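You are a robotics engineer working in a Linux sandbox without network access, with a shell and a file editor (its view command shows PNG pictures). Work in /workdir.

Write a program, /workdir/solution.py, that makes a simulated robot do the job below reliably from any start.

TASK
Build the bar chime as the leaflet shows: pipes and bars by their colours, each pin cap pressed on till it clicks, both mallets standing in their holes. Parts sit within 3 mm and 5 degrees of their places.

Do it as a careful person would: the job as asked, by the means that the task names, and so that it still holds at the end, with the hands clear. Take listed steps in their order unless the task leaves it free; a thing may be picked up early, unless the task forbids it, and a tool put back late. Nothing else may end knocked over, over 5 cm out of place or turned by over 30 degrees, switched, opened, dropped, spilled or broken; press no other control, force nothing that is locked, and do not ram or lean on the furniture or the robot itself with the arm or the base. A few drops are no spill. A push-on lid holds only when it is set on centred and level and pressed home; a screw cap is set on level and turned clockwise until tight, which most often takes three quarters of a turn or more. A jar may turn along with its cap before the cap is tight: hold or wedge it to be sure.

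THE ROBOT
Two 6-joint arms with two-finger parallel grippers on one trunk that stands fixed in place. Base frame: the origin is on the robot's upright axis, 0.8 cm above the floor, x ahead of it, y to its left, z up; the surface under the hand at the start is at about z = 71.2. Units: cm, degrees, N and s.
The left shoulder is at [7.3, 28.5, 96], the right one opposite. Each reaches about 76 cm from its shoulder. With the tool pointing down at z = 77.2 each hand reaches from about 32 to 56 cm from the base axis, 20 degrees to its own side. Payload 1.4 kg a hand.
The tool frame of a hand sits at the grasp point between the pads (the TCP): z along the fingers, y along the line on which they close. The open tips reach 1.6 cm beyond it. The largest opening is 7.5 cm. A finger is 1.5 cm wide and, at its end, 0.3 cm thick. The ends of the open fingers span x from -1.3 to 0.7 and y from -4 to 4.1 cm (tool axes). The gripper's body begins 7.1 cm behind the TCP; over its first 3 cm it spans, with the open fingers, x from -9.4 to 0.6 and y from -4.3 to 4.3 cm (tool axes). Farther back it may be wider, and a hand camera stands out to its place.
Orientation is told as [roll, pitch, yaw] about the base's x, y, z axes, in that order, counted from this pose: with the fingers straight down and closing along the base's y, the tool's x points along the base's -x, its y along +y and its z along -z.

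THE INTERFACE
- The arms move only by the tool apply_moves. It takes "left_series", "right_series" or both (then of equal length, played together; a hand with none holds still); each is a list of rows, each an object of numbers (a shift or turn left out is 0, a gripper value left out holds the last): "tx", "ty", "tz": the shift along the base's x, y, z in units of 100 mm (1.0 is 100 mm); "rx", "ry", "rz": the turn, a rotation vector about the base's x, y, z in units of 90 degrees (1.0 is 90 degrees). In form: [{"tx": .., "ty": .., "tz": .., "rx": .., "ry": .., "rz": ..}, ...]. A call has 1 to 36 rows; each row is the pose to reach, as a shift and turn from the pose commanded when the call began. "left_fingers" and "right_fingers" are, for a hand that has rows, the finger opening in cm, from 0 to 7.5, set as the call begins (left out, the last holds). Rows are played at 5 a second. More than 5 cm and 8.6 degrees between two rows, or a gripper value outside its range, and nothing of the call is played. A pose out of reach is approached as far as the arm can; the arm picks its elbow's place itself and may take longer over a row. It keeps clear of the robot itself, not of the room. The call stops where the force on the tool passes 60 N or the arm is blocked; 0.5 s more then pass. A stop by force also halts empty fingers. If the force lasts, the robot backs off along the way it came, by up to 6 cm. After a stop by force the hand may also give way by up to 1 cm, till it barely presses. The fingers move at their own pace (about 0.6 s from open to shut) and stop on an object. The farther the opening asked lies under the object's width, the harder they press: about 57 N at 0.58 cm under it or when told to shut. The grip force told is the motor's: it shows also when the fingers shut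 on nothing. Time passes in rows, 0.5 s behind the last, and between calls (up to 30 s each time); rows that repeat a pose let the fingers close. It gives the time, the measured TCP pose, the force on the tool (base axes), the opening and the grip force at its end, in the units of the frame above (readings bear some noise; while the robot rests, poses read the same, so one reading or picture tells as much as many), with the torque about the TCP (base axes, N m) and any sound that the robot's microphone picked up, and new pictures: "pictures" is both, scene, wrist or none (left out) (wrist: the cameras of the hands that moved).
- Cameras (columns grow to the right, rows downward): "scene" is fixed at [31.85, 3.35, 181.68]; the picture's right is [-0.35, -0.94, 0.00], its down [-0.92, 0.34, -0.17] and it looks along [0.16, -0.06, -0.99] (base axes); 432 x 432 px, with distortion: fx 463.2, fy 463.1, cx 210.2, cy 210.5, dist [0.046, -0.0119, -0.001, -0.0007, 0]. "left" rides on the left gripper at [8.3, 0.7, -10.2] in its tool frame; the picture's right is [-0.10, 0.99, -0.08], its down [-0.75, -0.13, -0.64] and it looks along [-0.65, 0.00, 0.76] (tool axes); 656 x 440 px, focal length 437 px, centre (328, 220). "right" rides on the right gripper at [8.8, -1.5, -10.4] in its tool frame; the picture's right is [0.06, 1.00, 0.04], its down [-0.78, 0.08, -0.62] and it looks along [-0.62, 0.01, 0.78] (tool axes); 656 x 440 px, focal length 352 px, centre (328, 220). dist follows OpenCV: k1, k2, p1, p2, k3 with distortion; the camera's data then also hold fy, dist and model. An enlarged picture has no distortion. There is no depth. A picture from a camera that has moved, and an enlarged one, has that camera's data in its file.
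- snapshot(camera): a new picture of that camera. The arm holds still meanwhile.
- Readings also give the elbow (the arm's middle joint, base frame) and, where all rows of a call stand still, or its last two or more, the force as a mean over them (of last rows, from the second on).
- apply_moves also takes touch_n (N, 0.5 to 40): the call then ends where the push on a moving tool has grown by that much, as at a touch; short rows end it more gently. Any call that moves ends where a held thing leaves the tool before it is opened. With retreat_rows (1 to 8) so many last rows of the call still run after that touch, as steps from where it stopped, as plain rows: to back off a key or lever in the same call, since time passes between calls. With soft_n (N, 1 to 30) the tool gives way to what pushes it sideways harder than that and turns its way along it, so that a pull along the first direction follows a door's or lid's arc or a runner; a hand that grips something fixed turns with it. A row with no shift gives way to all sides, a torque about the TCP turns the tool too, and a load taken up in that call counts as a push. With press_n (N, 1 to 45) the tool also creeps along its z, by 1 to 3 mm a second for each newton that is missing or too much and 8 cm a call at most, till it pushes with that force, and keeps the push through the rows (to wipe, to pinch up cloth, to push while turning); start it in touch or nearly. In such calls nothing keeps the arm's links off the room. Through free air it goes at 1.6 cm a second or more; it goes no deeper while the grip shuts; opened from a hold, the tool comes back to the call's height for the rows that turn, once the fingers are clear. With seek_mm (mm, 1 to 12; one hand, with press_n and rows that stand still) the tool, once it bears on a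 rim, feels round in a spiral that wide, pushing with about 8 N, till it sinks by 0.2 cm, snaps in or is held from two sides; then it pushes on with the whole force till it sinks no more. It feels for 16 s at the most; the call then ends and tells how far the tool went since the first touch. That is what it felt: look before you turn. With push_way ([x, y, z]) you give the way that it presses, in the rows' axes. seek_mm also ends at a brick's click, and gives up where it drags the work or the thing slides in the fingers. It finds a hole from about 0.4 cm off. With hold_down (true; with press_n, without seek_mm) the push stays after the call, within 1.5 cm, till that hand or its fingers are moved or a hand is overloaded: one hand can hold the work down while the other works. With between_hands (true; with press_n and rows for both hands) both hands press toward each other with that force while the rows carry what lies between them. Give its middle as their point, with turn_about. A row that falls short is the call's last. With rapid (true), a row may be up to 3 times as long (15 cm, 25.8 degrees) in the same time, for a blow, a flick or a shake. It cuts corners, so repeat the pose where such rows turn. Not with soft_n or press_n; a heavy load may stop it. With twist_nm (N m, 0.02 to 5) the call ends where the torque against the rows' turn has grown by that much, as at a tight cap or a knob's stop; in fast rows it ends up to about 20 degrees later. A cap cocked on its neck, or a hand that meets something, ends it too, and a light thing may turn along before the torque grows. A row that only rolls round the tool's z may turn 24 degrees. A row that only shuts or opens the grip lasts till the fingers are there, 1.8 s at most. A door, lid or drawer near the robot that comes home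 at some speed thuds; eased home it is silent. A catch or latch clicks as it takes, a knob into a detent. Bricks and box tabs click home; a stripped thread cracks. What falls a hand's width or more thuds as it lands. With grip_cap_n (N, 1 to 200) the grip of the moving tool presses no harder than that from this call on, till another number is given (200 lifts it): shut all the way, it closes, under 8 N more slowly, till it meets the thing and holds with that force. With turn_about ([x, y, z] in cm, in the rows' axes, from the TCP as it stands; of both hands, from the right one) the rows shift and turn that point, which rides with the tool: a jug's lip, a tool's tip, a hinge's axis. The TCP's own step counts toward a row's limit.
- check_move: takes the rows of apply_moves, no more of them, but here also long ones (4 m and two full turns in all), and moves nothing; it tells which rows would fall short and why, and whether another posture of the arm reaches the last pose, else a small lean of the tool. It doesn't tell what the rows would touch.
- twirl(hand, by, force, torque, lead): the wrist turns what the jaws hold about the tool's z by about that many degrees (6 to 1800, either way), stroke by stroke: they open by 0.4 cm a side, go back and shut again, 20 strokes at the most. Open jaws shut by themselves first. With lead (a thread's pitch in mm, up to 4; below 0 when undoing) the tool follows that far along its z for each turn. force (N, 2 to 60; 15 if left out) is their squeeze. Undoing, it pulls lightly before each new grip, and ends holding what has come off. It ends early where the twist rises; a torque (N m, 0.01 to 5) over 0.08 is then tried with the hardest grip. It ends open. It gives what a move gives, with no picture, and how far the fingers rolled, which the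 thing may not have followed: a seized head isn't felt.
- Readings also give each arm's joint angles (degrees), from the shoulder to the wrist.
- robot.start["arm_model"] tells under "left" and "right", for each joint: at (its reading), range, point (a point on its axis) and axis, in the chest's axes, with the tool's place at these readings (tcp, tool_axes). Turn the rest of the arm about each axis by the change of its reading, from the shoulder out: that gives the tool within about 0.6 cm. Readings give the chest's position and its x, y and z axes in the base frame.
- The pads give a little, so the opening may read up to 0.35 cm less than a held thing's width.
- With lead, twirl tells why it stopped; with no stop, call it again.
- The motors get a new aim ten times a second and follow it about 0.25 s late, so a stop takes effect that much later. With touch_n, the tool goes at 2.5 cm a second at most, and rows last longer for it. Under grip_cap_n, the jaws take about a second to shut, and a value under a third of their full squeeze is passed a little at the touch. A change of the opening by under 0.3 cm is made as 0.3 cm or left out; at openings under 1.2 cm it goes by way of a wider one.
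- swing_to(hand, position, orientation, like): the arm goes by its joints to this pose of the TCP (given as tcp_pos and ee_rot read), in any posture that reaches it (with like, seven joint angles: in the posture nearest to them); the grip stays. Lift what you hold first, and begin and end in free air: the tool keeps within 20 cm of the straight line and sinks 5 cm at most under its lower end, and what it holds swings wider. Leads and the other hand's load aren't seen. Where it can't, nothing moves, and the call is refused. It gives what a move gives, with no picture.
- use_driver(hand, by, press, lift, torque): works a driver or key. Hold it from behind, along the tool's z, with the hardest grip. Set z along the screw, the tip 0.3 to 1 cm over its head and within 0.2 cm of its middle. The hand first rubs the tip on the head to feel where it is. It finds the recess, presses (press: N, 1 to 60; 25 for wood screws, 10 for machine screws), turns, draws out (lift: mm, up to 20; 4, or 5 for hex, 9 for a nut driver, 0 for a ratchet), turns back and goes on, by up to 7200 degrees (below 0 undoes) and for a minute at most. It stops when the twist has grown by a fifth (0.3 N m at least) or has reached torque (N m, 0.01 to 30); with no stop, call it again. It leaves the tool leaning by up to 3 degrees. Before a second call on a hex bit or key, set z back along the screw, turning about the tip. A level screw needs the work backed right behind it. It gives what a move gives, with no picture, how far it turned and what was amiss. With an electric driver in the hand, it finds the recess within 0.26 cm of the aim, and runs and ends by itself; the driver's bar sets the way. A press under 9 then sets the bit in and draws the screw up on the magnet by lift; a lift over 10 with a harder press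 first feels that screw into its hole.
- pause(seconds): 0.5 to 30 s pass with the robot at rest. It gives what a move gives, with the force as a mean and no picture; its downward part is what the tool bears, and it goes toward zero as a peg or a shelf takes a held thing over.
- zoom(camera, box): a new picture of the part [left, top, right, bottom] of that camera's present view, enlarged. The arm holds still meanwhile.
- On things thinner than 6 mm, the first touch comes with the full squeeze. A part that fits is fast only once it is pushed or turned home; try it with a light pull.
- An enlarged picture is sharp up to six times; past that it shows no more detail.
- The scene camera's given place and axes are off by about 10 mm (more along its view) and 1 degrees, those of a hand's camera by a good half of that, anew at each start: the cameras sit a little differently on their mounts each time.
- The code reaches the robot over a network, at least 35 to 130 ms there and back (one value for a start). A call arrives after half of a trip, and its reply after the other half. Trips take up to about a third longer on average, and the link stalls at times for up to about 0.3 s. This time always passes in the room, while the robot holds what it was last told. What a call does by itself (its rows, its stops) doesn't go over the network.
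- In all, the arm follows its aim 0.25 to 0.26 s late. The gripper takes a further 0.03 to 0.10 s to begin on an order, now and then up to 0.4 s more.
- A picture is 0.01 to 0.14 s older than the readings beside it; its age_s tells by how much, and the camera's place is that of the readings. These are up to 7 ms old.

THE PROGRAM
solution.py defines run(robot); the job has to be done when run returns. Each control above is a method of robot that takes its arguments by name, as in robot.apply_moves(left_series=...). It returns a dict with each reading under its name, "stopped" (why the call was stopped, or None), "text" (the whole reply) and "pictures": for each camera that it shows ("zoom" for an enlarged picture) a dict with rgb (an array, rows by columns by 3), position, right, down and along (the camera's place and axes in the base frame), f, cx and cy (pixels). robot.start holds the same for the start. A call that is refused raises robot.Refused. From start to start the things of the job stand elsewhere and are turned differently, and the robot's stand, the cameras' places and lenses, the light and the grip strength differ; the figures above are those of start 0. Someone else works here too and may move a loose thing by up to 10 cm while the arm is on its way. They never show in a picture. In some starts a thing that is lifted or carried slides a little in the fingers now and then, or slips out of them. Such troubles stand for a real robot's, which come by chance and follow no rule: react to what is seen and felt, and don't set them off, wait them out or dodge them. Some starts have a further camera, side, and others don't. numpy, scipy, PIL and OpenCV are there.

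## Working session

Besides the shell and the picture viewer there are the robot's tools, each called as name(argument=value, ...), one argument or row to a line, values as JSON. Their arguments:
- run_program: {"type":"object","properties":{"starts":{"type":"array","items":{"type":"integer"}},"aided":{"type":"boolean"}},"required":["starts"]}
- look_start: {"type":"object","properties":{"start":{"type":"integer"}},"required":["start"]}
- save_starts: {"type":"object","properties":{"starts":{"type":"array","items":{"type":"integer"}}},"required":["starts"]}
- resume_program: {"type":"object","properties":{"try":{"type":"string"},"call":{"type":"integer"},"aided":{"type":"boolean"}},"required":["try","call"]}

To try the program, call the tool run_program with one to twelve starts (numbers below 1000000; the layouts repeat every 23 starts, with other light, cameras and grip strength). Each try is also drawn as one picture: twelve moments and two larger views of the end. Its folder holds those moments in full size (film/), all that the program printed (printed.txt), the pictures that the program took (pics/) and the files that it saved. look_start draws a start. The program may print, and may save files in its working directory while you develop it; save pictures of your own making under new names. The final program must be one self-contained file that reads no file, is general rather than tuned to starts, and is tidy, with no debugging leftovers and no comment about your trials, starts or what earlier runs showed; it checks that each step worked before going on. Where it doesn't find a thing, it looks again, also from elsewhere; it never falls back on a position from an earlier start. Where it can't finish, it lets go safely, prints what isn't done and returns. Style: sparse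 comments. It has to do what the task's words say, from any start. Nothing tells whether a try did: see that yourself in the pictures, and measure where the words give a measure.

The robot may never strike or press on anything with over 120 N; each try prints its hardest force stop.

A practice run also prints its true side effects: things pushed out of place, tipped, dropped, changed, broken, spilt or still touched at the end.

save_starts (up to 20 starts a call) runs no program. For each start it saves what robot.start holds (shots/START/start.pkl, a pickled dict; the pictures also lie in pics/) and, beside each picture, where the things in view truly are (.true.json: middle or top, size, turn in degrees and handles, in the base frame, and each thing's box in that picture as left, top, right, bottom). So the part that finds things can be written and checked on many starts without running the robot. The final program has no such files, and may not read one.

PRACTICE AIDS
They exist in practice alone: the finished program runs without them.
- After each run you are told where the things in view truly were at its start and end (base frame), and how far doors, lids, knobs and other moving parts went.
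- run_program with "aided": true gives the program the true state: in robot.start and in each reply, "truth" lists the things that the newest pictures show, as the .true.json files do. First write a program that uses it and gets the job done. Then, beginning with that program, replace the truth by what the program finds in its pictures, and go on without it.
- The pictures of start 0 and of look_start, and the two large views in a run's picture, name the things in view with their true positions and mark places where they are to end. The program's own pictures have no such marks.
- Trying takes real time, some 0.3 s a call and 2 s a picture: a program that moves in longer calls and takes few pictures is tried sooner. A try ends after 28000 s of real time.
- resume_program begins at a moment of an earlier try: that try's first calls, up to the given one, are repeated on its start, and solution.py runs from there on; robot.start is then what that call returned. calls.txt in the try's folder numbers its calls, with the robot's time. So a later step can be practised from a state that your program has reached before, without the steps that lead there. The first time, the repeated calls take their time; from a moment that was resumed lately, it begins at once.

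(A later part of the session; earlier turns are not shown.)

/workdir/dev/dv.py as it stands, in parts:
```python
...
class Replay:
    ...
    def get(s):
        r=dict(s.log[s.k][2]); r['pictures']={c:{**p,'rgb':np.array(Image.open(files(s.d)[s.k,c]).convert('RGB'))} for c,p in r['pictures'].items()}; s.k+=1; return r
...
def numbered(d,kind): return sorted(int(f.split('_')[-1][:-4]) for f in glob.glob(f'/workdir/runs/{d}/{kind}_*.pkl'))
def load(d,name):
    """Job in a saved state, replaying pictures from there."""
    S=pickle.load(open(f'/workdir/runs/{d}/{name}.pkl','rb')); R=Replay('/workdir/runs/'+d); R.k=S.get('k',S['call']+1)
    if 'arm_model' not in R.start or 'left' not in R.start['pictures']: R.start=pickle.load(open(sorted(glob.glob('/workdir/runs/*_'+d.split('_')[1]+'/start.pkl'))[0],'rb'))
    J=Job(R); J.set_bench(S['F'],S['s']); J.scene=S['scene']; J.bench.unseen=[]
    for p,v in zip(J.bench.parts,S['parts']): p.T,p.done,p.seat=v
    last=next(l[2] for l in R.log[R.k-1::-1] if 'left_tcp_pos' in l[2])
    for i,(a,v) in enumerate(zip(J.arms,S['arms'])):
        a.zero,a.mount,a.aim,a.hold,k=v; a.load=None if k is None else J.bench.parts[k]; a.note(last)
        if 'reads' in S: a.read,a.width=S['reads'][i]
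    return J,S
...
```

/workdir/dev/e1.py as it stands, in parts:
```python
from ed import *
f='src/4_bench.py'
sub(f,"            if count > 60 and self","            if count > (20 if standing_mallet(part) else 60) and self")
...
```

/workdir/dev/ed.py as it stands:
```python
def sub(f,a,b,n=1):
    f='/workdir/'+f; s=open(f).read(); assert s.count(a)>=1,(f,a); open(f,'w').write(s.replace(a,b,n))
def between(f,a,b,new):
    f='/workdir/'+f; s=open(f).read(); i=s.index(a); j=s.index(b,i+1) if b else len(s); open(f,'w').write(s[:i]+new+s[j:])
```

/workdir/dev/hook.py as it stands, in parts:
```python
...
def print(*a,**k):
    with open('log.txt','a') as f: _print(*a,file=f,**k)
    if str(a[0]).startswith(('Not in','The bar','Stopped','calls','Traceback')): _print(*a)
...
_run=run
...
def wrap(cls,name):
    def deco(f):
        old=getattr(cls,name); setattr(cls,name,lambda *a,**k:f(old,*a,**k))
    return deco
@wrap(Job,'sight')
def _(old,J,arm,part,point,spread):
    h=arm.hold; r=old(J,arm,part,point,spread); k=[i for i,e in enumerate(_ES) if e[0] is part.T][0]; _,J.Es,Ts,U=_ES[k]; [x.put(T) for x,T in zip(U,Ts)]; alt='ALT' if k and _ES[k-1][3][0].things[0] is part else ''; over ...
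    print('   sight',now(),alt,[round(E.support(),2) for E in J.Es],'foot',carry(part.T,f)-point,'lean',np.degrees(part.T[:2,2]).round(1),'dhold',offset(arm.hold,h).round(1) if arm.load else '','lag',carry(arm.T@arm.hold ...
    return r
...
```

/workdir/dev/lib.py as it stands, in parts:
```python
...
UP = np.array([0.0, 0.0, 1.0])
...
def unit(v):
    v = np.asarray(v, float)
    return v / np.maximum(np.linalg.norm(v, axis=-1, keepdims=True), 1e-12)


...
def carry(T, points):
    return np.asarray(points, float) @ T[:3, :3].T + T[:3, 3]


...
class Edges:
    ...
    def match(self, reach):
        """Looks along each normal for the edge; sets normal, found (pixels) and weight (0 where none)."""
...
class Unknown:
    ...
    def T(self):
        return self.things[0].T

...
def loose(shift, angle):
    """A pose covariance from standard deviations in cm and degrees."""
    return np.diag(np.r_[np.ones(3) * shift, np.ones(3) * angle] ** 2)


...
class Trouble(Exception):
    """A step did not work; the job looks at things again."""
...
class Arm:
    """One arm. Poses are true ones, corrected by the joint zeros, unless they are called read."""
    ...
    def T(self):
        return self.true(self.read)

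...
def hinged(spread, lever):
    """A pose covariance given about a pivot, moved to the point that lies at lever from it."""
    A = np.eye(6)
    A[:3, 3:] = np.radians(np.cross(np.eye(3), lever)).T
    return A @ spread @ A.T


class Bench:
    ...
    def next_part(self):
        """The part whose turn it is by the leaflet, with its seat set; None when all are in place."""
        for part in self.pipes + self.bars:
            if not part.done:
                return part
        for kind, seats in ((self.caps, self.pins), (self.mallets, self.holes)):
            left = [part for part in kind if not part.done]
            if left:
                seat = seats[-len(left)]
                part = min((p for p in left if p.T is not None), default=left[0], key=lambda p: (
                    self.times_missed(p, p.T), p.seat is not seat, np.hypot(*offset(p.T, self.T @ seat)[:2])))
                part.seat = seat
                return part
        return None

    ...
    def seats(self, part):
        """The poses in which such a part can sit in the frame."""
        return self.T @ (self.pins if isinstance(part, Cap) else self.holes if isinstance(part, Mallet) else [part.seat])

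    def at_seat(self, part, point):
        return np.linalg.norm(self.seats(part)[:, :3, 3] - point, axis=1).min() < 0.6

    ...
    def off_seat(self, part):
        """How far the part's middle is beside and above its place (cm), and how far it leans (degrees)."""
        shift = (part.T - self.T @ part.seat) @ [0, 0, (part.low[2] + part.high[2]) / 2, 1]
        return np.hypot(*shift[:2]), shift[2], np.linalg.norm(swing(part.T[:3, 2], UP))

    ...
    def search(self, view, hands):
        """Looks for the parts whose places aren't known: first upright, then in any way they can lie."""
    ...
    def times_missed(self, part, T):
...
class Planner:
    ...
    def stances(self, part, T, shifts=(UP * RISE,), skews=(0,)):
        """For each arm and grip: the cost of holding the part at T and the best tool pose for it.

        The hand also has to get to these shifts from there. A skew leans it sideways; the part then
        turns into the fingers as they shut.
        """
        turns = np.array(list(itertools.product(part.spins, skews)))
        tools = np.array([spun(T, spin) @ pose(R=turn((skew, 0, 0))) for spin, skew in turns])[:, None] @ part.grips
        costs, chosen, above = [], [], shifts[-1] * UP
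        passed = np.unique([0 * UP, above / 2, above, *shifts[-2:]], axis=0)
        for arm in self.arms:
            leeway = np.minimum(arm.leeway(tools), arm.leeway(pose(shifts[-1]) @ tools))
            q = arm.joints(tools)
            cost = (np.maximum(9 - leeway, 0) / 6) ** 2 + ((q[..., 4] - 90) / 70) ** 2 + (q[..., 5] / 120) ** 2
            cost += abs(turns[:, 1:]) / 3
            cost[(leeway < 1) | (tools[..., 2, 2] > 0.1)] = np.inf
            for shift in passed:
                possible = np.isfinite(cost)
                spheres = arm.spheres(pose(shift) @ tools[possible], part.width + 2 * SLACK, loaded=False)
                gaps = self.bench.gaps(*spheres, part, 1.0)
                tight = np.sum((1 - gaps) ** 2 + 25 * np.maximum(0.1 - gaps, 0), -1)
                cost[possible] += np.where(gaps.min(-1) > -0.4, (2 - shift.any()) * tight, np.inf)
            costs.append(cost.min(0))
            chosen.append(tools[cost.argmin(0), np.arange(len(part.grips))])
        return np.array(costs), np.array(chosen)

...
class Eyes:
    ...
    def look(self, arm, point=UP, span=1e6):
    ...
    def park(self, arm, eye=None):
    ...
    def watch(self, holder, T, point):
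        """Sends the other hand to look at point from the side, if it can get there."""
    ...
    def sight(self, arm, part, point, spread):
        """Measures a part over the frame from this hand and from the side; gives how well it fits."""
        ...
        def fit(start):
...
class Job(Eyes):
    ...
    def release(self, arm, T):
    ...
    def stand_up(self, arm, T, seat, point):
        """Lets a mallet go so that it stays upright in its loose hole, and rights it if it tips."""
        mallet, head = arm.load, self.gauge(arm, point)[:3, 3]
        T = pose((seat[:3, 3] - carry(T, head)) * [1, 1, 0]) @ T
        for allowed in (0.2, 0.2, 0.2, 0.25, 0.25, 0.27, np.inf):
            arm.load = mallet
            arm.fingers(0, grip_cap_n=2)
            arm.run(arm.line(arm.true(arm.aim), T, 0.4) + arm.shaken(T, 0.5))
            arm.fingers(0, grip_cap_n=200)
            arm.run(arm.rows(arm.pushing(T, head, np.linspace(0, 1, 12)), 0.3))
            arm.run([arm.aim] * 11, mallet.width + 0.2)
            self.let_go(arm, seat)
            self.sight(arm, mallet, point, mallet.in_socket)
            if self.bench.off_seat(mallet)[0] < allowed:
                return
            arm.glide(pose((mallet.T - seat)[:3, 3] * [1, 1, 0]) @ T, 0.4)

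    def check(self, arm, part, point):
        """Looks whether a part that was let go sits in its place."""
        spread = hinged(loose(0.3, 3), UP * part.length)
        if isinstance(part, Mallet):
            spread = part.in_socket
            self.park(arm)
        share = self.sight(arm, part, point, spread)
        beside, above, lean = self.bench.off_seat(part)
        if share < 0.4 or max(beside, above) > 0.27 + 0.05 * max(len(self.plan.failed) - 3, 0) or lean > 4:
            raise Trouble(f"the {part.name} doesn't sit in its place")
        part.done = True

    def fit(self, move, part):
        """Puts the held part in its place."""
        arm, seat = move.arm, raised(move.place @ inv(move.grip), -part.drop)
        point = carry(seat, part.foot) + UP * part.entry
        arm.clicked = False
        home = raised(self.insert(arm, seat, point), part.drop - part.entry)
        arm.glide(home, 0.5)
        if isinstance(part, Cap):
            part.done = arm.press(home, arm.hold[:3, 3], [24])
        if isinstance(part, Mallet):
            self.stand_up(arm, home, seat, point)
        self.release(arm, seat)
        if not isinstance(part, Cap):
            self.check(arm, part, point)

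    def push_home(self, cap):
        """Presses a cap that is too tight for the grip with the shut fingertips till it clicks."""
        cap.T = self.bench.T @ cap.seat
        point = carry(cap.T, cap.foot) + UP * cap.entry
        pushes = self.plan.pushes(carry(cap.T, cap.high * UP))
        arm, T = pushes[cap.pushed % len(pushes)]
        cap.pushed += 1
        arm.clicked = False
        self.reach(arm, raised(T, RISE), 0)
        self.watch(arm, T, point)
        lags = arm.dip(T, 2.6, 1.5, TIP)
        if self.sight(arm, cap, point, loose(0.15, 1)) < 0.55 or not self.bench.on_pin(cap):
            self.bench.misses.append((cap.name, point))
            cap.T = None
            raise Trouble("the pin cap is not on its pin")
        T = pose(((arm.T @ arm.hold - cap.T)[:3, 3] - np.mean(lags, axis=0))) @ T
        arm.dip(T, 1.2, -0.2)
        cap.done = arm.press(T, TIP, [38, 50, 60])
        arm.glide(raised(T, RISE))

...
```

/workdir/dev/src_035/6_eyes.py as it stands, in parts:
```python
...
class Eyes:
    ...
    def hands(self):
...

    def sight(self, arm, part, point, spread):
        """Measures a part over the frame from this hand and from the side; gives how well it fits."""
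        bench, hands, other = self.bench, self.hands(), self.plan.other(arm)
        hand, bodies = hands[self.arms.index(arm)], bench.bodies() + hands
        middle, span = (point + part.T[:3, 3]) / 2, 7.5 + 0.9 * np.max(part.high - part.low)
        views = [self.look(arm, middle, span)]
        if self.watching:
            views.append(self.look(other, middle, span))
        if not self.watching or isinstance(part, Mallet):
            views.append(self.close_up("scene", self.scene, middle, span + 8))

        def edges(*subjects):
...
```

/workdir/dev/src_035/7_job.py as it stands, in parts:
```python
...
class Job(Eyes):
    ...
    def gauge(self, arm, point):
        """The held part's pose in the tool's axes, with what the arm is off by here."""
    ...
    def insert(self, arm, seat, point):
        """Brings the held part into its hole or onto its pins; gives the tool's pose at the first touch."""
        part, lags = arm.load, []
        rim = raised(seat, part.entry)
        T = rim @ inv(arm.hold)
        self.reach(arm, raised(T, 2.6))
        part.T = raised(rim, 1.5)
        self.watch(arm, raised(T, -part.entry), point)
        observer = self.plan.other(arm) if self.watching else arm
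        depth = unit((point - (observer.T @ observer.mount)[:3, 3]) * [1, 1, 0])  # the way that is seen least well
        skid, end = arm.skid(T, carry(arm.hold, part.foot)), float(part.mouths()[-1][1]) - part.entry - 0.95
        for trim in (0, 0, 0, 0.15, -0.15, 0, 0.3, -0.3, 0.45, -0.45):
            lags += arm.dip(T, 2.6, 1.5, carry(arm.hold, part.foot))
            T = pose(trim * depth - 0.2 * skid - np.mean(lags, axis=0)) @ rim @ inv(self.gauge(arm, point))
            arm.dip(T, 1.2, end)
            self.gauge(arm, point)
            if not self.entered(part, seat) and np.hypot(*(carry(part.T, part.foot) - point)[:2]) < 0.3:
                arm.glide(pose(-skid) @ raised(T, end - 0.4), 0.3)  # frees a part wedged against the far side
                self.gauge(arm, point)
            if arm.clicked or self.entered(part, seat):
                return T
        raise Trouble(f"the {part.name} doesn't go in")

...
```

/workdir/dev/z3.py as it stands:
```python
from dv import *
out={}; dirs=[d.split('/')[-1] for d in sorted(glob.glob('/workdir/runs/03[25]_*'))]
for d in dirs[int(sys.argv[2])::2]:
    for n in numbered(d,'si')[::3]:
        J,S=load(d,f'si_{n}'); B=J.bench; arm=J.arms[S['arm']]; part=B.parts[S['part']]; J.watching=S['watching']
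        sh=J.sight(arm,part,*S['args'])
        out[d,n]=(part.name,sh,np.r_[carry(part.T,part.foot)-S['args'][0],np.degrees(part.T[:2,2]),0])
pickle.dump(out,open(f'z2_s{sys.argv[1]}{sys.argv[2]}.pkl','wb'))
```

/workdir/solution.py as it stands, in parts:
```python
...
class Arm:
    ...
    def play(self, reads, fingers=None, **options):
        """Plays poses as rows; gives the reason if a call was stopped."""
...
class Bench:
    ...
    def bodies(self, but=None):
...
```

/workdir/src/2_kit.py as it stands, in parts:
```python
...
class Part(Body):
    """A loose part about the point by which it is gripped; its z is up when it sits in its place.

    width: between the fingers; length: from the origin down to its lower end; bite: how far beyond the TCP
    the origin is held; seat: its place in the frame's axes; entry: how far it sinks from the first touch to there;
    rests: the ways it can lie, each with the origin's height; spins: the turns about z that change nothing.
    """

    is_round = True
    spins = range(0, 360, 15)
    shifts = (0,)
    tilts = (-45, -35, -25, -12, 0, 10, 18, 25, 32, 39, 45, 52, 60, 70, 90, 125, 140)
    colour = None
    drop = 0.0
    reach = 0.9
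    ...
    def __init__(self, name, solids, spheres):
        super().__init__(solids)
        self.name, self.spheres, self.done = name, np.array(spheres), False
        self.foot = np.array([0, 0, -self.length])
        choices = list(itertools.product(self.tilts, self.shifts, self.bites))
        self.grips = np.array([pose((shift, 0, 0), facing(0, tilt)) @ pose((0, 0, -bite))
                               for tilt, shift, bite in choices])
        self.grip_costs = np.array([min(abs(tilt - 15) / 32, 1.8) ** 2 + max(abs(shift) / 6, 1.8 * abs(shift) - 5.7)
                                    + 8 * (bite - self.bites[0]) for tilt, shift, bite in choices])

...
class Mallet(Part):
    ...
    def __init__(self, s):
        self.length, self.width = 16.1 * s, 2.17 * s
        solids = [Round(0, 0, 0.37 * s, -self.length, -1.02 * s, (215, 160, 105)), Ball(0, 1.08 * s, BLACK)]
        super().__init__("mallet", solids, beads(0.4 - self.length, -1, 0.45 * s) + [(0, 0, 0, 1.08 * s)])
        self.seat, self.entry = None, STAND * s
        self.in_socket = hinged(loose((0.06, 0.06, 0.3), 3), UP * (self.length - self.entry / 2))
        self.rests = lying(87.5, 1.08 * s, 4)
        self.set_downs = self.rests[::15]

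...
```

```bash
cd /workdir/dev; cat > z5.py <<'E'
from dv import *
A=[];chg=[]
for d in sorted(glob.glob('/workdir/runs/03[2-9]_*')+glob.glob('/workdir/runs/04*')):
    if not os.path.exists(d+'/log.txt'): continue
    cur=None; L=[]
    for l in open(d+'/log.txt'):
        m=re.match(r'(\d+) mallet (left|right) \((-?\d+)',l)
        if m: cur=[m[2][0]+m[3],0]; L.append(cur)
        if cur and l.startswith('   dip (1.2'): cur[1]+=1
        m=re.search(r'foot \[(.*?)\] lean \[(.*?)\] dhold  lag',l)
        if m and cur: f,n=[np.array(x.split(),float)[:2] for x in m.groups()]; cur.append(np.hypot(*(f+np.radians(n)*8.7)))
    for c in L:
        print(d[-11:],c[0],'pecks',c[1],np.array(c[2:])); A+=c[2:-1]
        if len(c)>3: chg.append(c[-1]-c[-2])
print(np.sort(A)); print(np.sort(chg))
E
python z5.py
```

```text
032_start29 l40 pecks 1 [0.55 0.27 0.41 0.09 0.06]
032_start29 l50 pecks 1 [0.11 0.1 ]
032_start31 l60 pecks 1 [0.2  0.4  0.4  0.23 0.23]
032_start31 r50 pecks 1 [0.17 0.16]
032_start34 l50 pecks 1 [0.01 0.03]
032_start34 r60 pecks 1 [0.14 0.18]
032_start49 l50 pecks 1 [0.35 0.4  0.04 0.11]
032_start49 r60 pecks 3 [0.53 0.08 0.08]
033_start47 l50 pecks 4 [0.35 0.5  0.58 0.13 0.06]
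033_start47 l80 pecks 1 [0.23 0.12 0.12]
034_start33 l50 pecks 2 [0.08 0.17]
034_start33 r50 pecks 4 [0.22 0.46 0.08 0.08]
035_start46 l70 pecks 1 [0.4  0.37 0.51 0.49 0.08 0.09]
035_start46 r50 pecks 1 [0.24 0.13 0.12]
035_start48 l60 pecks 1 [0.46 0.02 0.07]
035_start48 r50 pecks 1 [0.08 0.08]
035_start50 l60 pecks 1 [0.3  0.62 0.28 0.23 0.23]
035_start50 r50 pecks 4 [0.27 0.36 0.36 0.14 0.07]
035_start51 l70 pecks 1 [0.15 0.14]
035_start51 r50 pecks 1 [0.19 0.18 0.19]
035_start53 l40 pecks 2 [0.45 0.46 0.38 0.02 0.05]
035_start53 l50 pecks 1 [0.26 0.53 0.1  0.12]
035_start54 l60 pecks 1 [0.1  0.11]
035_start54 r50 pecks 2 [0.48 0.4  0.11 0.07]
035_start55 l50 pecks 1 [0.12 0.24]
035_start55 r50 pecks 1 [0.12 0.1 ]
035_start57 l50 pecks 3 [0.54 0.02 0.03]
035_start57 r60 pecks 2 [0.53 0.54 0.03 0.05]
[0.01 0.02 0.02 0.02 0.03 0.04 0.08 0.08 0.08 0.08 0.08 0.09 0.1  0.1  0.11 0.11 0.12 0.12 0.12 0.13 0.13 0.14 0.14 0.15 0.17 0.18 0.19 0.2  0.22 0.23 0.23 0.23 0.24 0.26 0.27 0.27 0.28
 0.3  0.35 0.35 0.36 0.36 0.37 0.38 0.4  0.4  0.4  0.4  0.4  0.41 0.45 0.46 0.46 0.46 0.48 0.49 0.5  0.51 0.53 0.53 0.53 0.54 0.54 0.55 0.58 0.62]
[-0.07 -0.07 -0.04 -0.03 -0.02 -0.01 -0.01 -0.01 -0.    0.    0.    0.    0.    0.    0.    0.01  0.01  0.01  0.01  0.02  0.02  0.02  0.03  0.04  0.05  0.07  0.09  0.11]
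```

```bash
cd /workdir/dev; cat > z6.py <<'E'
from dv import *
for d in [d.split('/')[-1] for d in sorted(glob.glob('/workdir/runs/03[2-5]_*'))][int(sys.argv[1])::2]:
    n=numbered(d,'si')[-1]; J,S=load(d,f'si_{n}'); B=J.bench; arm=J.arms[S['arm']]; part=B.parts[S['part']]
    if not isinstance(part,Mallet): continue
    J.watching=S['watching']; k=J.robot.k; T0=part.T
    mid=lambda p:((p.T-B.T@p.seat)@[0,0,(p.low[2]+p.high[2])/2,1])[:2]
    sh=J.sight(arm,part,*S['args']); a=mid(part)
    J.robot.k=k; part.T=B.T@part.seat; J.watching=False; look=J.look
    def lk(*x): v=look(*x); J.robot.k+=S['watching']; return v
    J.look=lk; sh2=J.sight(arm,part,*S['args']); print(d,round(sh,2),a,round(sh2,2),mid(part),mid(part)-a)
E
python z6.py 0 & python z6.py 1; wait
```

```text
032_start31 0.95 [-0.14 -0.1 ] 0.86 [-0.14 -0.11] [ 0.   -0.01]
032_start34 0.9 [-0.15 -0.08] 0.85 [-0.02  0.06] [0.14 0.14]
032_start49 0.91 [-0.01 -0.08] 0.85 [-0.02 -0.09] [-0.01 -0.01]
034_start33 0.87 [-0.04 -0.07] 0.89 [ 0.28 -0.11] [ 0.32 -0.04]
035_start48 0.85 [-0.01  0.07] 0.73 [ 0.09 -0.03] [ 0.1 -0.1]
035_start51 0.91 [-0.2  -0.01] 0.86 [-0.22 -0.03] [-0.01 -0.03]
035_start54 0.94 [0.02 0.05] 0.91 [0.   0.03] [-0.02 -0.02]
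035_start57 0.94 [-0.03 -0.02] 0.88 [-0.03 -0.02] [0. 0.]
032_start29 0.93 [-0.08  0.  ] 0.96 [-0.02 -0.  ] [ 0.06 -0.01]
033_start47 0.93 [-0.09  0.07] 0.92 [-0.07  0.06] [ 0.02 -0.01]
035_start46 0.82 [ 0.01 -0.13] 0.68 [ 0.23 -0.16] [ 0.22 -0.04]
035_start50 0.9 [ 0.02 -0.06] 0.92 [ 0.04 -0.09] [ 0.02 -0.03]
035_start53 0.71 [-0.11  0.01] 0.54 [0.93 0.6 ] [1.05 0.59]
035_start55 0.84 [0.07 0.07] 0.83 [ 0.41 -0.04] [ 0.34 -0.1 ]
```

```bash
cd /workdir/dev; python - <<'E'
from ed import *
sub('src/4_bench.py','seat = seats[-len(left)]','seat = next(s for s in seats if not any(p.done and p.seat is s for p in kind))')
sub('src/4_bench.py','''    def at_seat(self''','''    def mouth(self, part):
        """Where the part's foot enters its hole or meets its pins."""
        return carry(self.T @ part.seat, part.foot) + UP * part.entry

    def at_seat(self''')
sub('src/5_plan.py','''        for arm in self.arms:
            leeway = np.minimum(arm.leeway(tools)''','''        graze = 0.9 if self.bench.times_missed(part, T) else 0.4
        for arm in self.arms:
            leeway = np.minimum(arm.leeway(tools)''')
sub('src/5_plan.py','gaps.min(-1) > -0.4,','gaps.min(-1) > -graze,')
sub('src/7_job.py','(0.2, 0.2, 0.2, 0.25, 0.25, 0.27, np.inf)','[0.17] * 7 + [0.21] * 3 + [0.25] * 2 + [np.inf]')
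between('src/7_job.py','    def check(self','    def fit(self','''    def check(self, arm, part):
        """Looks whether a part that was let go sits in its place."""
        share = self.sight(arm, part, self.bench.mouth(part), part.play)
        beside, above, lean = self.bench.off_seat(part)
        part.done = share > 0.4 and max(beside, above) < 0.27 + 0.05 * max(len(self.plan.failed) - 3, 0) and lean < 4
        if not part.done:
            raise Trouble(f"the {part.name} doesn't sit in its place")

    def check_mallets(self, holder, newest):
        """Looks at the standing mallets with both hands, since setting one may tip the other."""
        other = self.plan.other(holder)
        for mallet in [newest] + [m for m in self.bench.mallets if m.done]:
            middle = self.bench.mouth(mallet) + UP * 4
            if mallet is not newest:
                self.park(holder)
                self.watch(holder, holder.T, middle)
            self.watch(other, other.T, middle)
            self.check(other, mallet)

''')
between('src/7_job.py','''        if isinstance(part, Mallet):
            self.stand_up''','    def push_home','''        if isinstance(part, Mallet):
            self.stand_up(arm, home, seat, point)
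        self.release(arm, seat)
        if isinstance(part, Mallet):
            self.check_mallets(arm, part)
        elif not isinstance(part, Cap):
            self.check(arm, part)

''')
sub('src/7_job.py','''        point = carry(seat, part.foot) + UP * part.entry
        arm.clicked = False
''','''        point, arm.clicked = self.bench.mouth(part), False
''')
sub('src/7_job.py','''        cap.T = self.bench.T @ cap.seat
        point = carry(cap.T, cap.foot) + UP * cap.entry
''','''        cap.T, point = self.bench.T @ cap.seat, self.bench.mouth(cap)
''')
sub('src/7_job.py','mallet.in_socket','mallet.play')
sub('src/2_kit.py','self.in_socket =','self.play =')
sub('src/2_kit.py','''        self.foot = np.array([0, 0, -self.length])
''','''        self.foot, self.play = -UP * self.length, hinged(loose(0.3, 3), UP * self.length)
''')
sub('src/2_kit.py',"""spins: the turns about z that change nothing.
""","""spins: the turns about z that change nothing;
    play: how far it may be off when it is let go in its place.
""")
sub('dev/hook.py',"    for p,v in zip(J.bench.parts,S['parts']): p.T,p.done,p.seat=v\n","    for p,v in zip(J.bench.parts,S['parts']):\n        p.T,p.done,p.seat=v\n        if p.seat is not None: p.seat=next((s for s in J.bench.pins+J.bench.holes if np.allclose(s,p.seat)),p.seat)\n")
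E
cat ../src/*.py > lib.py; grep -n "point" ../src/7_job.py; cat > p5.py <<'E'
from dv import *
Arm.play=fake_play
for d in [d.split('/')[-1] for d in sorted(glob.glob('/workdir/runs/03[2-5]_*'))]:
  out=[]
  for n in [n for n in numbered(d,'si') if (lambda S:S['part']>=18 and S['arms'][S['arm']][4] is not None)(pickle.load(open(f'/workdir/runs/{d}/si_{n}.pkl','rb')))]:
    J,S=load(d,f'si_{n}'); B=J.bench; arm=J.arms[S['arm']]; part=arm.load
    if (arm.T@arm.hold-B.T@part.seat)[2,3]>.8: continue
    J.robot.rows=0
    def chk(a,m):
        e=[(x.T@x.mount)[:3,3]-B.mouth(m) for x in (a,J.plan.other(a))]; u=unit(np.array(e)*[1,1,0])
        out.append(f"{np.degrees(np.arccos(u[0]@u[1])):.0f}d {np.linalg.norm(e[0]):.0f}/{np.linalg.norm(e[1]):.0f}"+('' if J.watching else '?')); m.done=True
    J.check=chk; J.release(arm,B.T@part.seat); J.check_mallets(arm,part); out.append('|')
  print(d,*out)
E
python p5.py
```

```text
28:    def gauge(self, arm, point):
32:        if self.sight(arm, part, point, axes @ loose((0.3, 0.15, 0.3), (2, 4, 2)) @ axes.T) < 0.4:
38:        points = carry(seat, part.foot) + mouths[:, :1] * self.bench.T[:3, 0]
39:        shifts = carry(part.T @ inv(seat), points) - points
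42:    def insert(self, arm, seat, point):
49:        self.watch(arm, raised(T, -part.entry), point)
51:        depth = unit((point - (observer.T @ observer.mount)[:3, 3]) * [1, 1, 0])  # the way that is seen least well
55:            T = pose(trim * depth - 0.2 * skid - np.mean(lags, axis=0)) @ rim @ inv(self.gauge(arm, point))
57:            self.gauge(arm, point)
58:            if not self.entered(part, seat) and np.hypot(*(carry(part.T, part.foot) - point)[:2]) < 0.3:
60:                self.gauge(arm, point)
76:    def stand_up(self, arm, T, seat, point):
78:        mallet, head = arm.load, self.gauge(arm, point)[:3, 3]
88:            self.sight(arm, mallet, point, mallet.play)
115:        point, arm.clicked = self.bench.mouth(part), False
116:        home = raised(self.insert(arm, seat, point), part.drop - part.entry)
121:            self.stand_up(arm, home, seat, point)
130:        cap.T, point = self.bench.T @ cap.seat, self.bench.mouth(cap)
136:        self.watch(arm, T, point)
138:        if self.sight(arm, cap, point, loose(0.15, 1)) < 0.55 or not self.bench.on_pin(cap):
139:            self.bench.misses.append((cap.name, point))
032_start29 60d 54/26 | 72d 64/25 72d 65/32 |
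032_start31 60d 54/31 | 60d 64/31 60d 31/55 |
032_start33
032_start34 60d 54/26 | 108d 45/25 48d 32/55 |
032_start47
032_start49 60d 64/26 | 96d 54/26 48d 31/46 |
033_start47 60d 64/26 | 60d 54/26 84d 55/39 |
034_start33 60d 54/32 | 72d 64/31 60d 38/55 |
035_start46 60d 54/32 | 84d 54/25 60d 38/38 |
035_start48 60d 54/31 | 60d 54/31 48d 38/46 |
035_start50 60d 54/32 | 84d 54/26 60d 38/46 |
035_start51 60d 64/26 | 60d 54/32 60d 31/46 |
035_start53 60d 64/32 | 60d 64/25 84d 55/46 |
035_start54 60d 54/32 | 60d 54/31 60d 38/55 |
035_start55 60d 54/32 | 96d 54/26 60d 38/46 |
035_start57 61d 37/26 | 72d 45/31 48d 32/55 |
```

```bash
cd /workdir/dev; python - <<'E'
from ed import *
f='src/7_job.py'
sub(f,'def gauge(self, arm, point)','def gauge(self, arm)'); sub(f,'self.gauge(arm, point)','self.gauge(arm)',9)
sub(f,'self.sight(arm, part, point, axes','self.sight(arm, part, axes')
sub(f,'def insert(self, arm, seat, point)','def insert(self, arm, seat)'); sub(f,'part, lags = arm.load, []','part, point, lags = arm.load, self.bench.mouth(arm.load), []')
sub(f,'self.insert(arm, seat, point)','self.insert(arm, seat)')
sub(f,'def stand_up(self, arm, T, seat, point)','def stand_up(self, arm, T, seat)'); sub(f,'self.stand_up(arm, home, seat, point)','self.stand_up(arm, home, seat)')
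sub(f,'self.sight(arm, mallet, point, mallet.play)','self.sight(arm, mallet, mallet.play)')
sub(f,'self.sight(arm, part, self.bench.mouth(part), part.play)','self.sight(arm, part, part.play)')
sub(f,'point, arm.clicked = self.bench.mouth(part), False','arm.clicked = False')
sub(f,'self.sight(arm, cap, point, loose','self.sight(arm, cap, loose')
f='src/6_eyes.py'
sub(f,'def sight(self, arm, part, point, spread)','def sight(self, arm, part, spread)')
sub(f,'hand, bodies = hands[self.arms.index(arm)], bench.bodies() + hands','hand, bodies, point = hands[self.arms.index(arm)], bench.bodies() + hands, bench.mouth(part)')
f='dev/hook.py'
sub(f,'def _(old,J,arm,part,point,spread):\n','def _(old,J,arm,part,spread):\n    point=J.bench.mouth(part)\n',2); sub(f,'old(J,arm,part,point,spread)','old(J,arm,part,spread)',2)
sub('dev/z3.py',"J.sight(arm,part,*S['args'])","J.sight(arm,part,S['args'][1])")
E
cat > inj.py <<'E'
def main(robot):
    global LIMIT; LIMIT=1300
    rng=np.random.default_rng(int(abs(robot.start['left_tcp_pos'][0])*1000)); todo={int(rng.integers(0,3)):'lift',int(rng.integers(3,6)):rng.choice(['lift','hover']),int(rng.integers(6,12)):'hover','c%d'%rng.integers(0,3):'lift','c%d'%rng.integers(3,6):'hover','m%d'%rng.integers(0,2):'lift'}
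    def key(J,p):
        B=J.bench; return 'c%d'%sum(c.done for c in B.caps) if isinstance(p,Cap) else 'm%d'%sum(c.done for c in B.mallets) if isinstance(p,Mallet) else B.parts.index(p)
    def drop(J,arm,when):
        if todo.get(key(J,arm.load))==when:
            del todo[key(J,arm.load)]; arm.play([arm.aim]*4,arm.load.width+.35); arm.play([arm.aim]*3,0); raise Trouble('INJECTED '+when)
    @wrap(Job,'pick')
    def _(old,J,move,part):
        r=old(J,move,part)
        if r: drop(J,move.arm,'lift')
        return r
    @wrap(Job,'gauge')
    def _(old,J,arm): drop(J,arm,'hover'); return old(J,arm)
    _run(robot)
E
cd ..; ./build.sh dev/hook.py dev/inj.py; python -c "import ast;ast.parse(open('solution.py').read())"; python -m pyflakes solution.py 2>/dev/null | head
```

```text
(no output)
```

run_program(
  starts=[69,70,72,75,78,79],
)

```text
start 69: the program ran to its end; ended at 1645 s after 987 calls; force stops 0; side effects: none; picture: runs/036_start69/film.png
truly, at the start (base frame, cm): red collared pipe middle [51.0, -21.6, 76.2], turned 129.0 degrees; red tone bar middle [36.2, 27.7, 73.9], turned -77.0 degrees; orange collared pipe middle [44.9, -17.2, 75.8], turned 15.0 degrees; orange tone bar middle [33.6, 38.5, 73.9], turned -77.0 degrees; yellow collared pipe middle [52.0, -26.5, 75.4], turned -105.0 degrees; yellow tone bar middle [37.5, 22.3, 73.9], turned -77.0 degrees; green collared pipe middle [44.3, -24.9, 74.9], turned 45.0 degrees; green tone bar middle [34.9, 33.1, 73.9], turned -77.0 degrees; blue collared pipe middle [57.3, -32.7, 74.7], turned -78.0 degrees; blue tone bar middle [41.0, 1.9, 73.9], turned -164.0 degrees; purple collared pipe middle [48.1, -32.6, 74.3], turned 22.0 degrees; purple tone bar middle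 [36.0, 1.3, 73.9], turned -167.0 degrees; chime mallet middle [59.6, -17.4, 81.2], turned -77.0 degrees; chime mallet middle [61.7, -26.0, 81.2], turned -77.0 degrees; pin cap middle [33.4, -15.8, 71.9], turned 47.0 degrees; pin cap middle [41.0, -18.4, 73.2], turned -14.0 degrees
truly, at the end (base frame, cm): red collared pipe middle [52.7, 15.7, 77.9], turned 161.0 degrees; red tone bar middle [52.6, 15.8, 82.3], turned -76.0 degrees; orange collared pipe middle [53.6, 11.8, 78.3], turned 13.0 degrees; orange tone bar middle [53.6, 11.8, 82.3], turned -77.0 degrees; yellow collared pipe middle [54.6, 7.8, 78.7], turned -47.0 degrees; yellow tone bar middle [54.5, 7.8, 82.3], turned -77.0 degrees; green collared pipe middle [55.5, 3.8, 79.1], turned 89.0 degrees; green tone bar middle [55.5, 3.7, 82.3], turned -77.0 degrees; blue collared pipe middle [56.5, -0.3, 79.4], turned 4.0 degrees; blue tone bar middle [56.6, 1.9, 81.6], turned -133.0 degrees; purple collared pipe middle [57.4, -4.2, 79.8], turned 50.0 degrees; purple tone bar middle [36.0, 1.3, 73.9], turned -167.0 degrees; chime mallet middle [59.6, -17.4, 81.2], turned -77.0 degrees; chime mallet middle [61.6, -26.0, 81.2], turned -77.0 degrees; pin cap middle [33.4, -15.8, 71.9], turned 47.0 degrees; pin cap middle [41.0, -18.4, 73.2], turned -14.0 degrees
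Stopped: the blue bar can't be fitted.
Not in place: blue bar, purple bar, pin cap, pin cap, pin cap, pin cap, pin cap, pin cap, mallet, mallet.
calls 988 real 1545 cpu 346 MB 295

start 70: the program ran to its end; ended at 1754 s after 803 calls; force stops 1, the hardest at 88 N; side effects: none; picture: runs/036_start70/film.png
truly, at the start (base frame, cm): red collared pipe middle [63.5, 1.6, 76.3], turned 117.0 degrees; red tone bar middle [23.1, 36.2, 73.9], turned -45.0 degrees; orange collared pipe middle [72.6, -3.2, 75.8], turned 21.0 degrees; orange tone bar middle [15.0, 44.3, 73.9], turned -45.0 degrees; yellow collared pipe middle [54.1, 7.1, 75.4], turned -7.0 degrees; yellow tone bar middle [27.1, 32.1, 73.9], turned -45.0 degrees; green collared pipe middle [60.9, -4.5, 74.9], turned 75.0 degrees; green tone bar middle [19.0, 40.2, 73.9], turned -45.0 degrees; blue collared pipe middle [65.5, -4.1, 74.7], turned -65.0 degrees; blue tone bar middle [42.0, 15.7, 73.9], turned -135.0 degrees; purple collared pipe middle [64.3, 11.5, 74.3], turned -34.0 degrees; purple tone bar middle [37.8, 12.6, 73.9], turned -139.0 degrees; chime mallet middle [68.2, 9.0, 81.4], turned -45.0 degrees; chime mallet middle [74.4, 2.7, 81.4], turned -45.0 degrees; pin cap middle [42.0, 0.9, 71.8], turned 29.0 degrees; pin cap middle [47.1, 3.1, 73.2], turned 104.0 degrees
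truly, at the end (base frame, cm): red collared pipe middle [43.3, 34.8, 78.0], turned 160.0 degrees; red tone bar middle [43.5, 34.8, 82.5], turned -46.0 degrees; orange collared pipe middle [49.2, 28.7, 78.4], turned 70.0 degrees; orange tone bar middle [46.3, 31.7, 82.5], turned 134.0 degrees; yellow collared pipe middle [46.2, 31.8, 78.8], turned 21.0 degrees; yellow tone bar middle [49.2, 28.8, 82.5], turned -46.0 degrees; green collared pipe middle [52.1, 25.7, 79.3], turned 107.0 degrees; green tone bar middle [52.1, 25.6, 82.5], turned 133.0 degrees; blue collared pipe middle [55.0, 22.6, 79.6], turned 27.0 degrees; blue tone bar middle [55.2, 22.7, 82.5], turned -45.0 degrees; purple collared pipe middle [58.0, 19.5, 80.0], turned -64.0 degrees; purple tone bar middle [57.9, 19.5, 82.5], turned -45.0 degrees; chime mallet middle [67.5, 9.2, 81.4], turned -45.0 degrees; chime mallet middle [73.7, 2.9, 81.4], turned -45.0 degrees; pin cap middle [42.6, 28.2, 83.7], turned 163.0 degrees; pin cap middle [39.4, 31.0, 83.7], turned 133.0 degrees
Stopped: the pin cap can't be fitted.
Not in place: pin cap, pin cap, mallet, mallet.
calls 804 real 1924 cpu 231 MB 298

start 72: the program ran to its end; ended at 1622 s after 956 calls; force stops 0; side effects: none; picture: runs/036_start72/film.png
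truly, at the start (base frame, cm): red collared pipe middle [47.5, -22.8, 76.2], turned 5.0 degrees; red tone bar middle [40.6, 38.3, 73.9], turned -86.0 degrees; orange collared pipe middle [52.1, -18.2, 75.8], turned -79.0 degrees; orange tone bar middle [39.9, 49.2, 73.9], turned -86.0 degrees; yellow collared pipe middle [48.6, -5.8, 75.4], turned 173.0 degrees; yellow tone bar middle [40.9, 32.9, 73.9], turned -86.0 degrees; green collared pipe middle [43.5, -11.0, 74.9], turned 53.0 degrees; green tone bar middle [40.2, 43.7, 73.9], turned -86.0 degrees; blue collared pipe middle [43.3, -21.7, 74.7], turned -120.0 degrees; blue tone bar middle [35.0, 10.2, 73.7], turned -158.0 degrees; purple collared pipe middle [41.1, -6.5, 74.3], turned 119.0 degrees; purple tone bar middle [41.1, 15.4, 73.9], turned -158.0 degrees; chime mallet middle [55.9, -9.3, 81.0], turned -86.0 degrees; chime mallet middle [56.4, -17.4, 81.0], turned -86.0 degrees; pin cap middle [34.1, 2.6, 73.3], turned -18.0 degrees; pin cap middle [33.2, -9.5, 72.0], turned 139.0 degrees
truly, at the end (base frame, cm): red collared pipe middle [54.4, 24.1, 77.8], turned 39.0 degrees; red tone bar middle [54.5, 24.1, 82.1], turned -87.0 degrees; orange collared pipe middle [54.7, 20.1, 78.2], turned -91.0 degrees; orange tone bar middle [54.7, 20.1, 82.1], turned -86.0 degrees; yellow collared pipe middle [55.0, 16.1, 78.6], turned 159.0 degrees; yellow tone bar middle [55.0, 16.1, 82.1], turned -86.0 degrees; green collared pipe middle [55.3, 12.1, 79.1], turned 56.0 degrees; green tone bar middle [55.2, 12.0, 82.1], turned -86.0 degrees; blue collared pipe middle [55.6, 8.0, 79.3], turned -72.0 degrees; blue tone bar middle [55.5, 8.1, 82.1], turned -86.0 degrees; purple collared pipe middle [55.8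, 4.1, 79.7], turned 107.0 degrees; purple tone bar middle [55.7, 4.1, 82.1], turned -86.0 degrees; chime mallet middle [65.5, -16.9, 72.9], turned -133.0 degrees; chime mallet middle [59.4, 27.3, 85.9], turned -41.0 degrees; pin cap middle [49.3, 23.8, 83.2], turned -29.0 degrees; pin cap middle [49.9, 19.8, 83.2], turned 143.0 degrees
Stopped: the mallet can't be fitted.
Not in place: mallet.
calls 957 real 1674 cpu 289 MB 299

start 75: the program ran to its end; ended at 2311 s after 1259 calls; force stops 0; side effects: none; picture: runs/036_start75/film.png
truly, at the start (base frame, cm): red collared pipe middle [44.2, 4.8, 78.1], turned 146.0 degrees; red tone bar middle [22.4, 42.9, 75.7], turned -57.0 degrees; orange collared pipe middle [54.5, -10.2, 77.7], turned -59.0 degrees; orange tone bar middle [16.2, 52.4, 75.7], turned -57.0 degrees; yellow collared pipe middle [51.3, 8.8, 77.3], turned -8.0 degrees; yellow tone bar middle [25.5, 38.2, 75.7], turned -57.0 degrees; green collared pipe middle [57.6, -2.8, 76.8], turned 152.0 degrees; green tone bar middle [19.3, 47.7, 75.7], turned -57.0 degrees; blue collared pipe middle [63.2, -7.7, 76.5], turned -30.0 degrees; blue tone bar middle [36.3, 19.2, 75.7], turned -140.0 degrees; purple collared pipe middle [49.2, -2.2, 76.1], turned 115.0 degrees; purple tone bar middle [29.5, 19.3, 75.7], turned -152.0 degrees; chime mallet middle [60.7, 7.6, 83.1], turned -57.0 degrees; chime mallet middle [65.5, 0.3, 83.1], turned -57.0 degrees; pin cap middle [33.6, 1.4, 73.7], turned 154.0 degrees; pin cap middle [37.2, -1.5, 73.7], turned -53.0 degrees
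truly, at the end (base frame, cm): red collared pipe middle [42.5, 37.3, 79.8], turned -178.0 degrees; red tone bar middle [42.6, 37.3, 84.3], turned -57.0 degrees; orange collared pipe middle [44.7, 33.8, 80.2], turned -39.0 degrees; orange tone bar middle [44.7, 33.7, 84.3], turned -57.0 degrees; yellow collared pipe middle [47.1, 30.2, 80.6], turned 42.0 degrees; yellow tone bar middle [47.1, 30.3, 84.3], turned -57.0 degrees; green collared pipe middle [49.3, 26.7, 81.1], turned 151.0 degrees; green tone bar middle [49.3, 26.7, 84.3], turned -57.0 degrees; blue collared pipe middle [51.5, 23.2, 81.4], turned -86.0 degrees; blue tone bar middle [51.6, 23.1, 84.3], turned -57.0 degrees; purple collared pipe middle [53.8, 19.7, 81.7], turned 150.0 degrees; purple tone bar middle [53.9, 19.8, 84.3], turned -57.0 degrees; chime mallet middle [44.8, 42.8, 88.2], turned -12.0 degrees; chime mallet middle [74.3, -4.9, 74.7], turned 61.0 degrees; pin cap middle [37.9, 34.3, 85.4], turned -156.0 degrees; pin cap middle [40.5, 31.0, 85.4], turned -103.0 degrees
Stopped: the mallet can't be fitted.
Not in place: mallet.
calls 1260 real 2095 cpu 361 MB 290

start 78: the program ran to its end; ended at 1464 s after 756 calls; force stops 0; side effects: none; picture: runs/036_start78/film.png
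truly, at the start (base frame, cm): red collared pipe middle [49.8, -16.9, 76.4], turned -154.0 degrees; red tone bar middle [36.4, 39.5, 74.0], turned -82.0 degrees; orange collared pipe middle [51.7, -6.8, 76.0], turned -29.0 degrees; orange tone bar middle [34.7, 51.0, 74.0], turned -82.0 degrees; yellow collared pipe middle [51.4, -21.7, 75.6], turned -78.0 degrees; yellow tone bar middle [37.2, 33.7, 74.0], turned -82.0 degrees; green collared pipe middle [43.6, -22.5, 75.1], turned -82.0 degrees; green tone bar middle [35.6, 45.2, 74.0], turned -82.0 degrees; blue collared pipe middle [39.0, -13.2, 74.8], turned -94.0 degrees; blue tone bar middle [39.6, 12.8, 74.0], turned -172.0 degrees; purple collared pipe middle [37.6, -3.2, 74.4], turned -119.0 degrees; purple tone bar middle [33.7, 11.9, 74.0], turned 8.0 degrees; chime mallet middle [56.5, -9.8, 81.6], turned -82.0 degrees; chime mallet middle [57.8, -19.0, 81.6], turned -82.0 degrees; pin cap middle [27.3, 1.4, 71.9], turned 144.0 degrees; pin cap middle [34.8, -7.2, 73.3], turned -104.0 degrees
truly, at the end (base frame, cm): red collared pipe middle [52.4, 25.5, 78.1], turned -117.0 degrees; red tone bar middle [52.3, 25.5, 82.8], turned -82.0 degrees; orange collared pipe middle [52.9, 21.2, 78.6], turned -21.0 degrees; orange tone bar middle [52.9, 21.1, 82.8], turned -82.0 degrees; yellow collared pipe middle [53.6, 16.9, 79.0], turned -56.0 degrees; yellow tone bar middle [53.5, 16.9, 82.8], turned -82.0 degrees; green collared pipe middle [54.2, 12.6, 79.5], turned -47.0 degrees; green tone bar middle [54.0, 12.7, 82.8], turned -82.0 degrees; blue collared pipe middle [54.7, 8.4, 79.8], turned -96.0 degrees; blue tone bar middle [54.8, 8.5, 82.8], turned 98.0 degrees; purple collared pipe middle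 [55.3, 4.2, 80.2], turned -111.0 degrees; purple tone bar middle [55.2, 4.1, 82.8], turned 98.0 degrees; chime mallet middle [57.0, 29.6, 86.8], turned -52.0 degrees; chime mallet middle [60.9, 1.4, 86.8], turned -66.0 degrees; pin cap middle [46.9, 24.7, 83.9], turned -167.0 degrees; pin cap middle [47.8, 20.5, 83.9], turned -39.0 degrees
The bar chime is built.
calls 757 real 1533 cpu 163 MB 293

start 79: the program ran to its end; ended at 1580 s after 855 calls; force stops 0; side effects: none; picture: runs/036_start79/film.png
truly, at the start (base frame, cm): red collared pipe middle [48.6, -7.2, 77.0], turned 79.0 degrees; red tone bar middle [36.5, 38.7, 74.6], turned -85.0 degrees; orange collared pipe middle [45.4, -19.2, 76.5], turned 68.0 degrees; orange tone bar middle [35.5, 50.0, 74.6], turned -85.0 degrees; yellow collared pipe middle [39.2, -20.7, 76.1], turned -27.0 degrees; yellow tone bar middle [37.0, 33.1, 74.6], turned -85.0 degrees; green collared pipe middle [51.0, -22.9, 75.6], turned 102.0 degrees; green tone bar middle [36.0, 44.4, 74.6], turned -85.0 degrees; blue collared pipe middle [39.9, -15.3, 75.3], turned -92.0 degrees; blue tone bar middle [32.1, 9.1, 74.6], turned 13.0 degrees; purple collared pipe middle [37.0, -12.5, 75.0], turned 48.0 degrees; purple tone bar middle [38.3, 12.5, 74.6], turned 5.0 degrees; chime mallet middle [53.7, -10.6, 82.0], turned -85.0 degrees; chime mallet middle [54.5, -19.4, 82.0], turned -85.0 degrees; pin cap middle [27.5, 0.8, 72.5], turned 72.0 degrees; pin cap middle [28.6, -8.6, 72.5], turned 94.0 degrees
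truly, at the end (base frame, cm): red collared pipe middle [51.6, 24.3, 78.6], turned 114.0 degrees; red tone bar middle [51.6, 24.3, 83.2], turned -85.0 degrees; orange collared pipe middle [52.0, 20.1, 79.1], turned 2.0 degrees; orange tone bar middle [51.9, 20.0, 83.2], turned -85.0 degrees; yellow collared pipe middle [52.4, 16.0, 79.4], turned -28.0 degrees; yellow tone bar middle [52.5, 16.0, 83.2], turned -85.0 degrees; green collared pipe middle [52.8, 11.7, 79.9], turned 152.0 degrees; green tone bar middle [36.0, 44.4, 74.6], turned -85.0 degrees; blue collared pipe middle [53.2, 7.5, 80.2], turned -85.0 degrees; blue tone bar middle [32.2, 9.1, 74.6], turned 13.0 degrees; purple collared pipe middle [53.5, 3.4, 80.6], turned -41.0 degrees; purple tone bar middle [38.4, 12.5, 74.6], turned 5.0 degrees; chime mallet middle [53.7, -10.6, 82.0], turned -85.0 degrees; chime mallet middle [54.5, -19.4, 82.0], turned -85.0 degrees; pin cap middle [27.5, 0.8, 72.5], turned 72.0 degrees; pin cap middle [28.6, -8.6, 72.5], turned 94.0 degrees
Stopped: the yellow bar can't be fitted.
Not in place: yellow bar, green bar, blue bar, purple bar, pin cap, pin cap, pin cap, pin cap, pin cap, pin cap, mallet, mallet.
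calls 856 real 1664 cpu 446 MB 370
```

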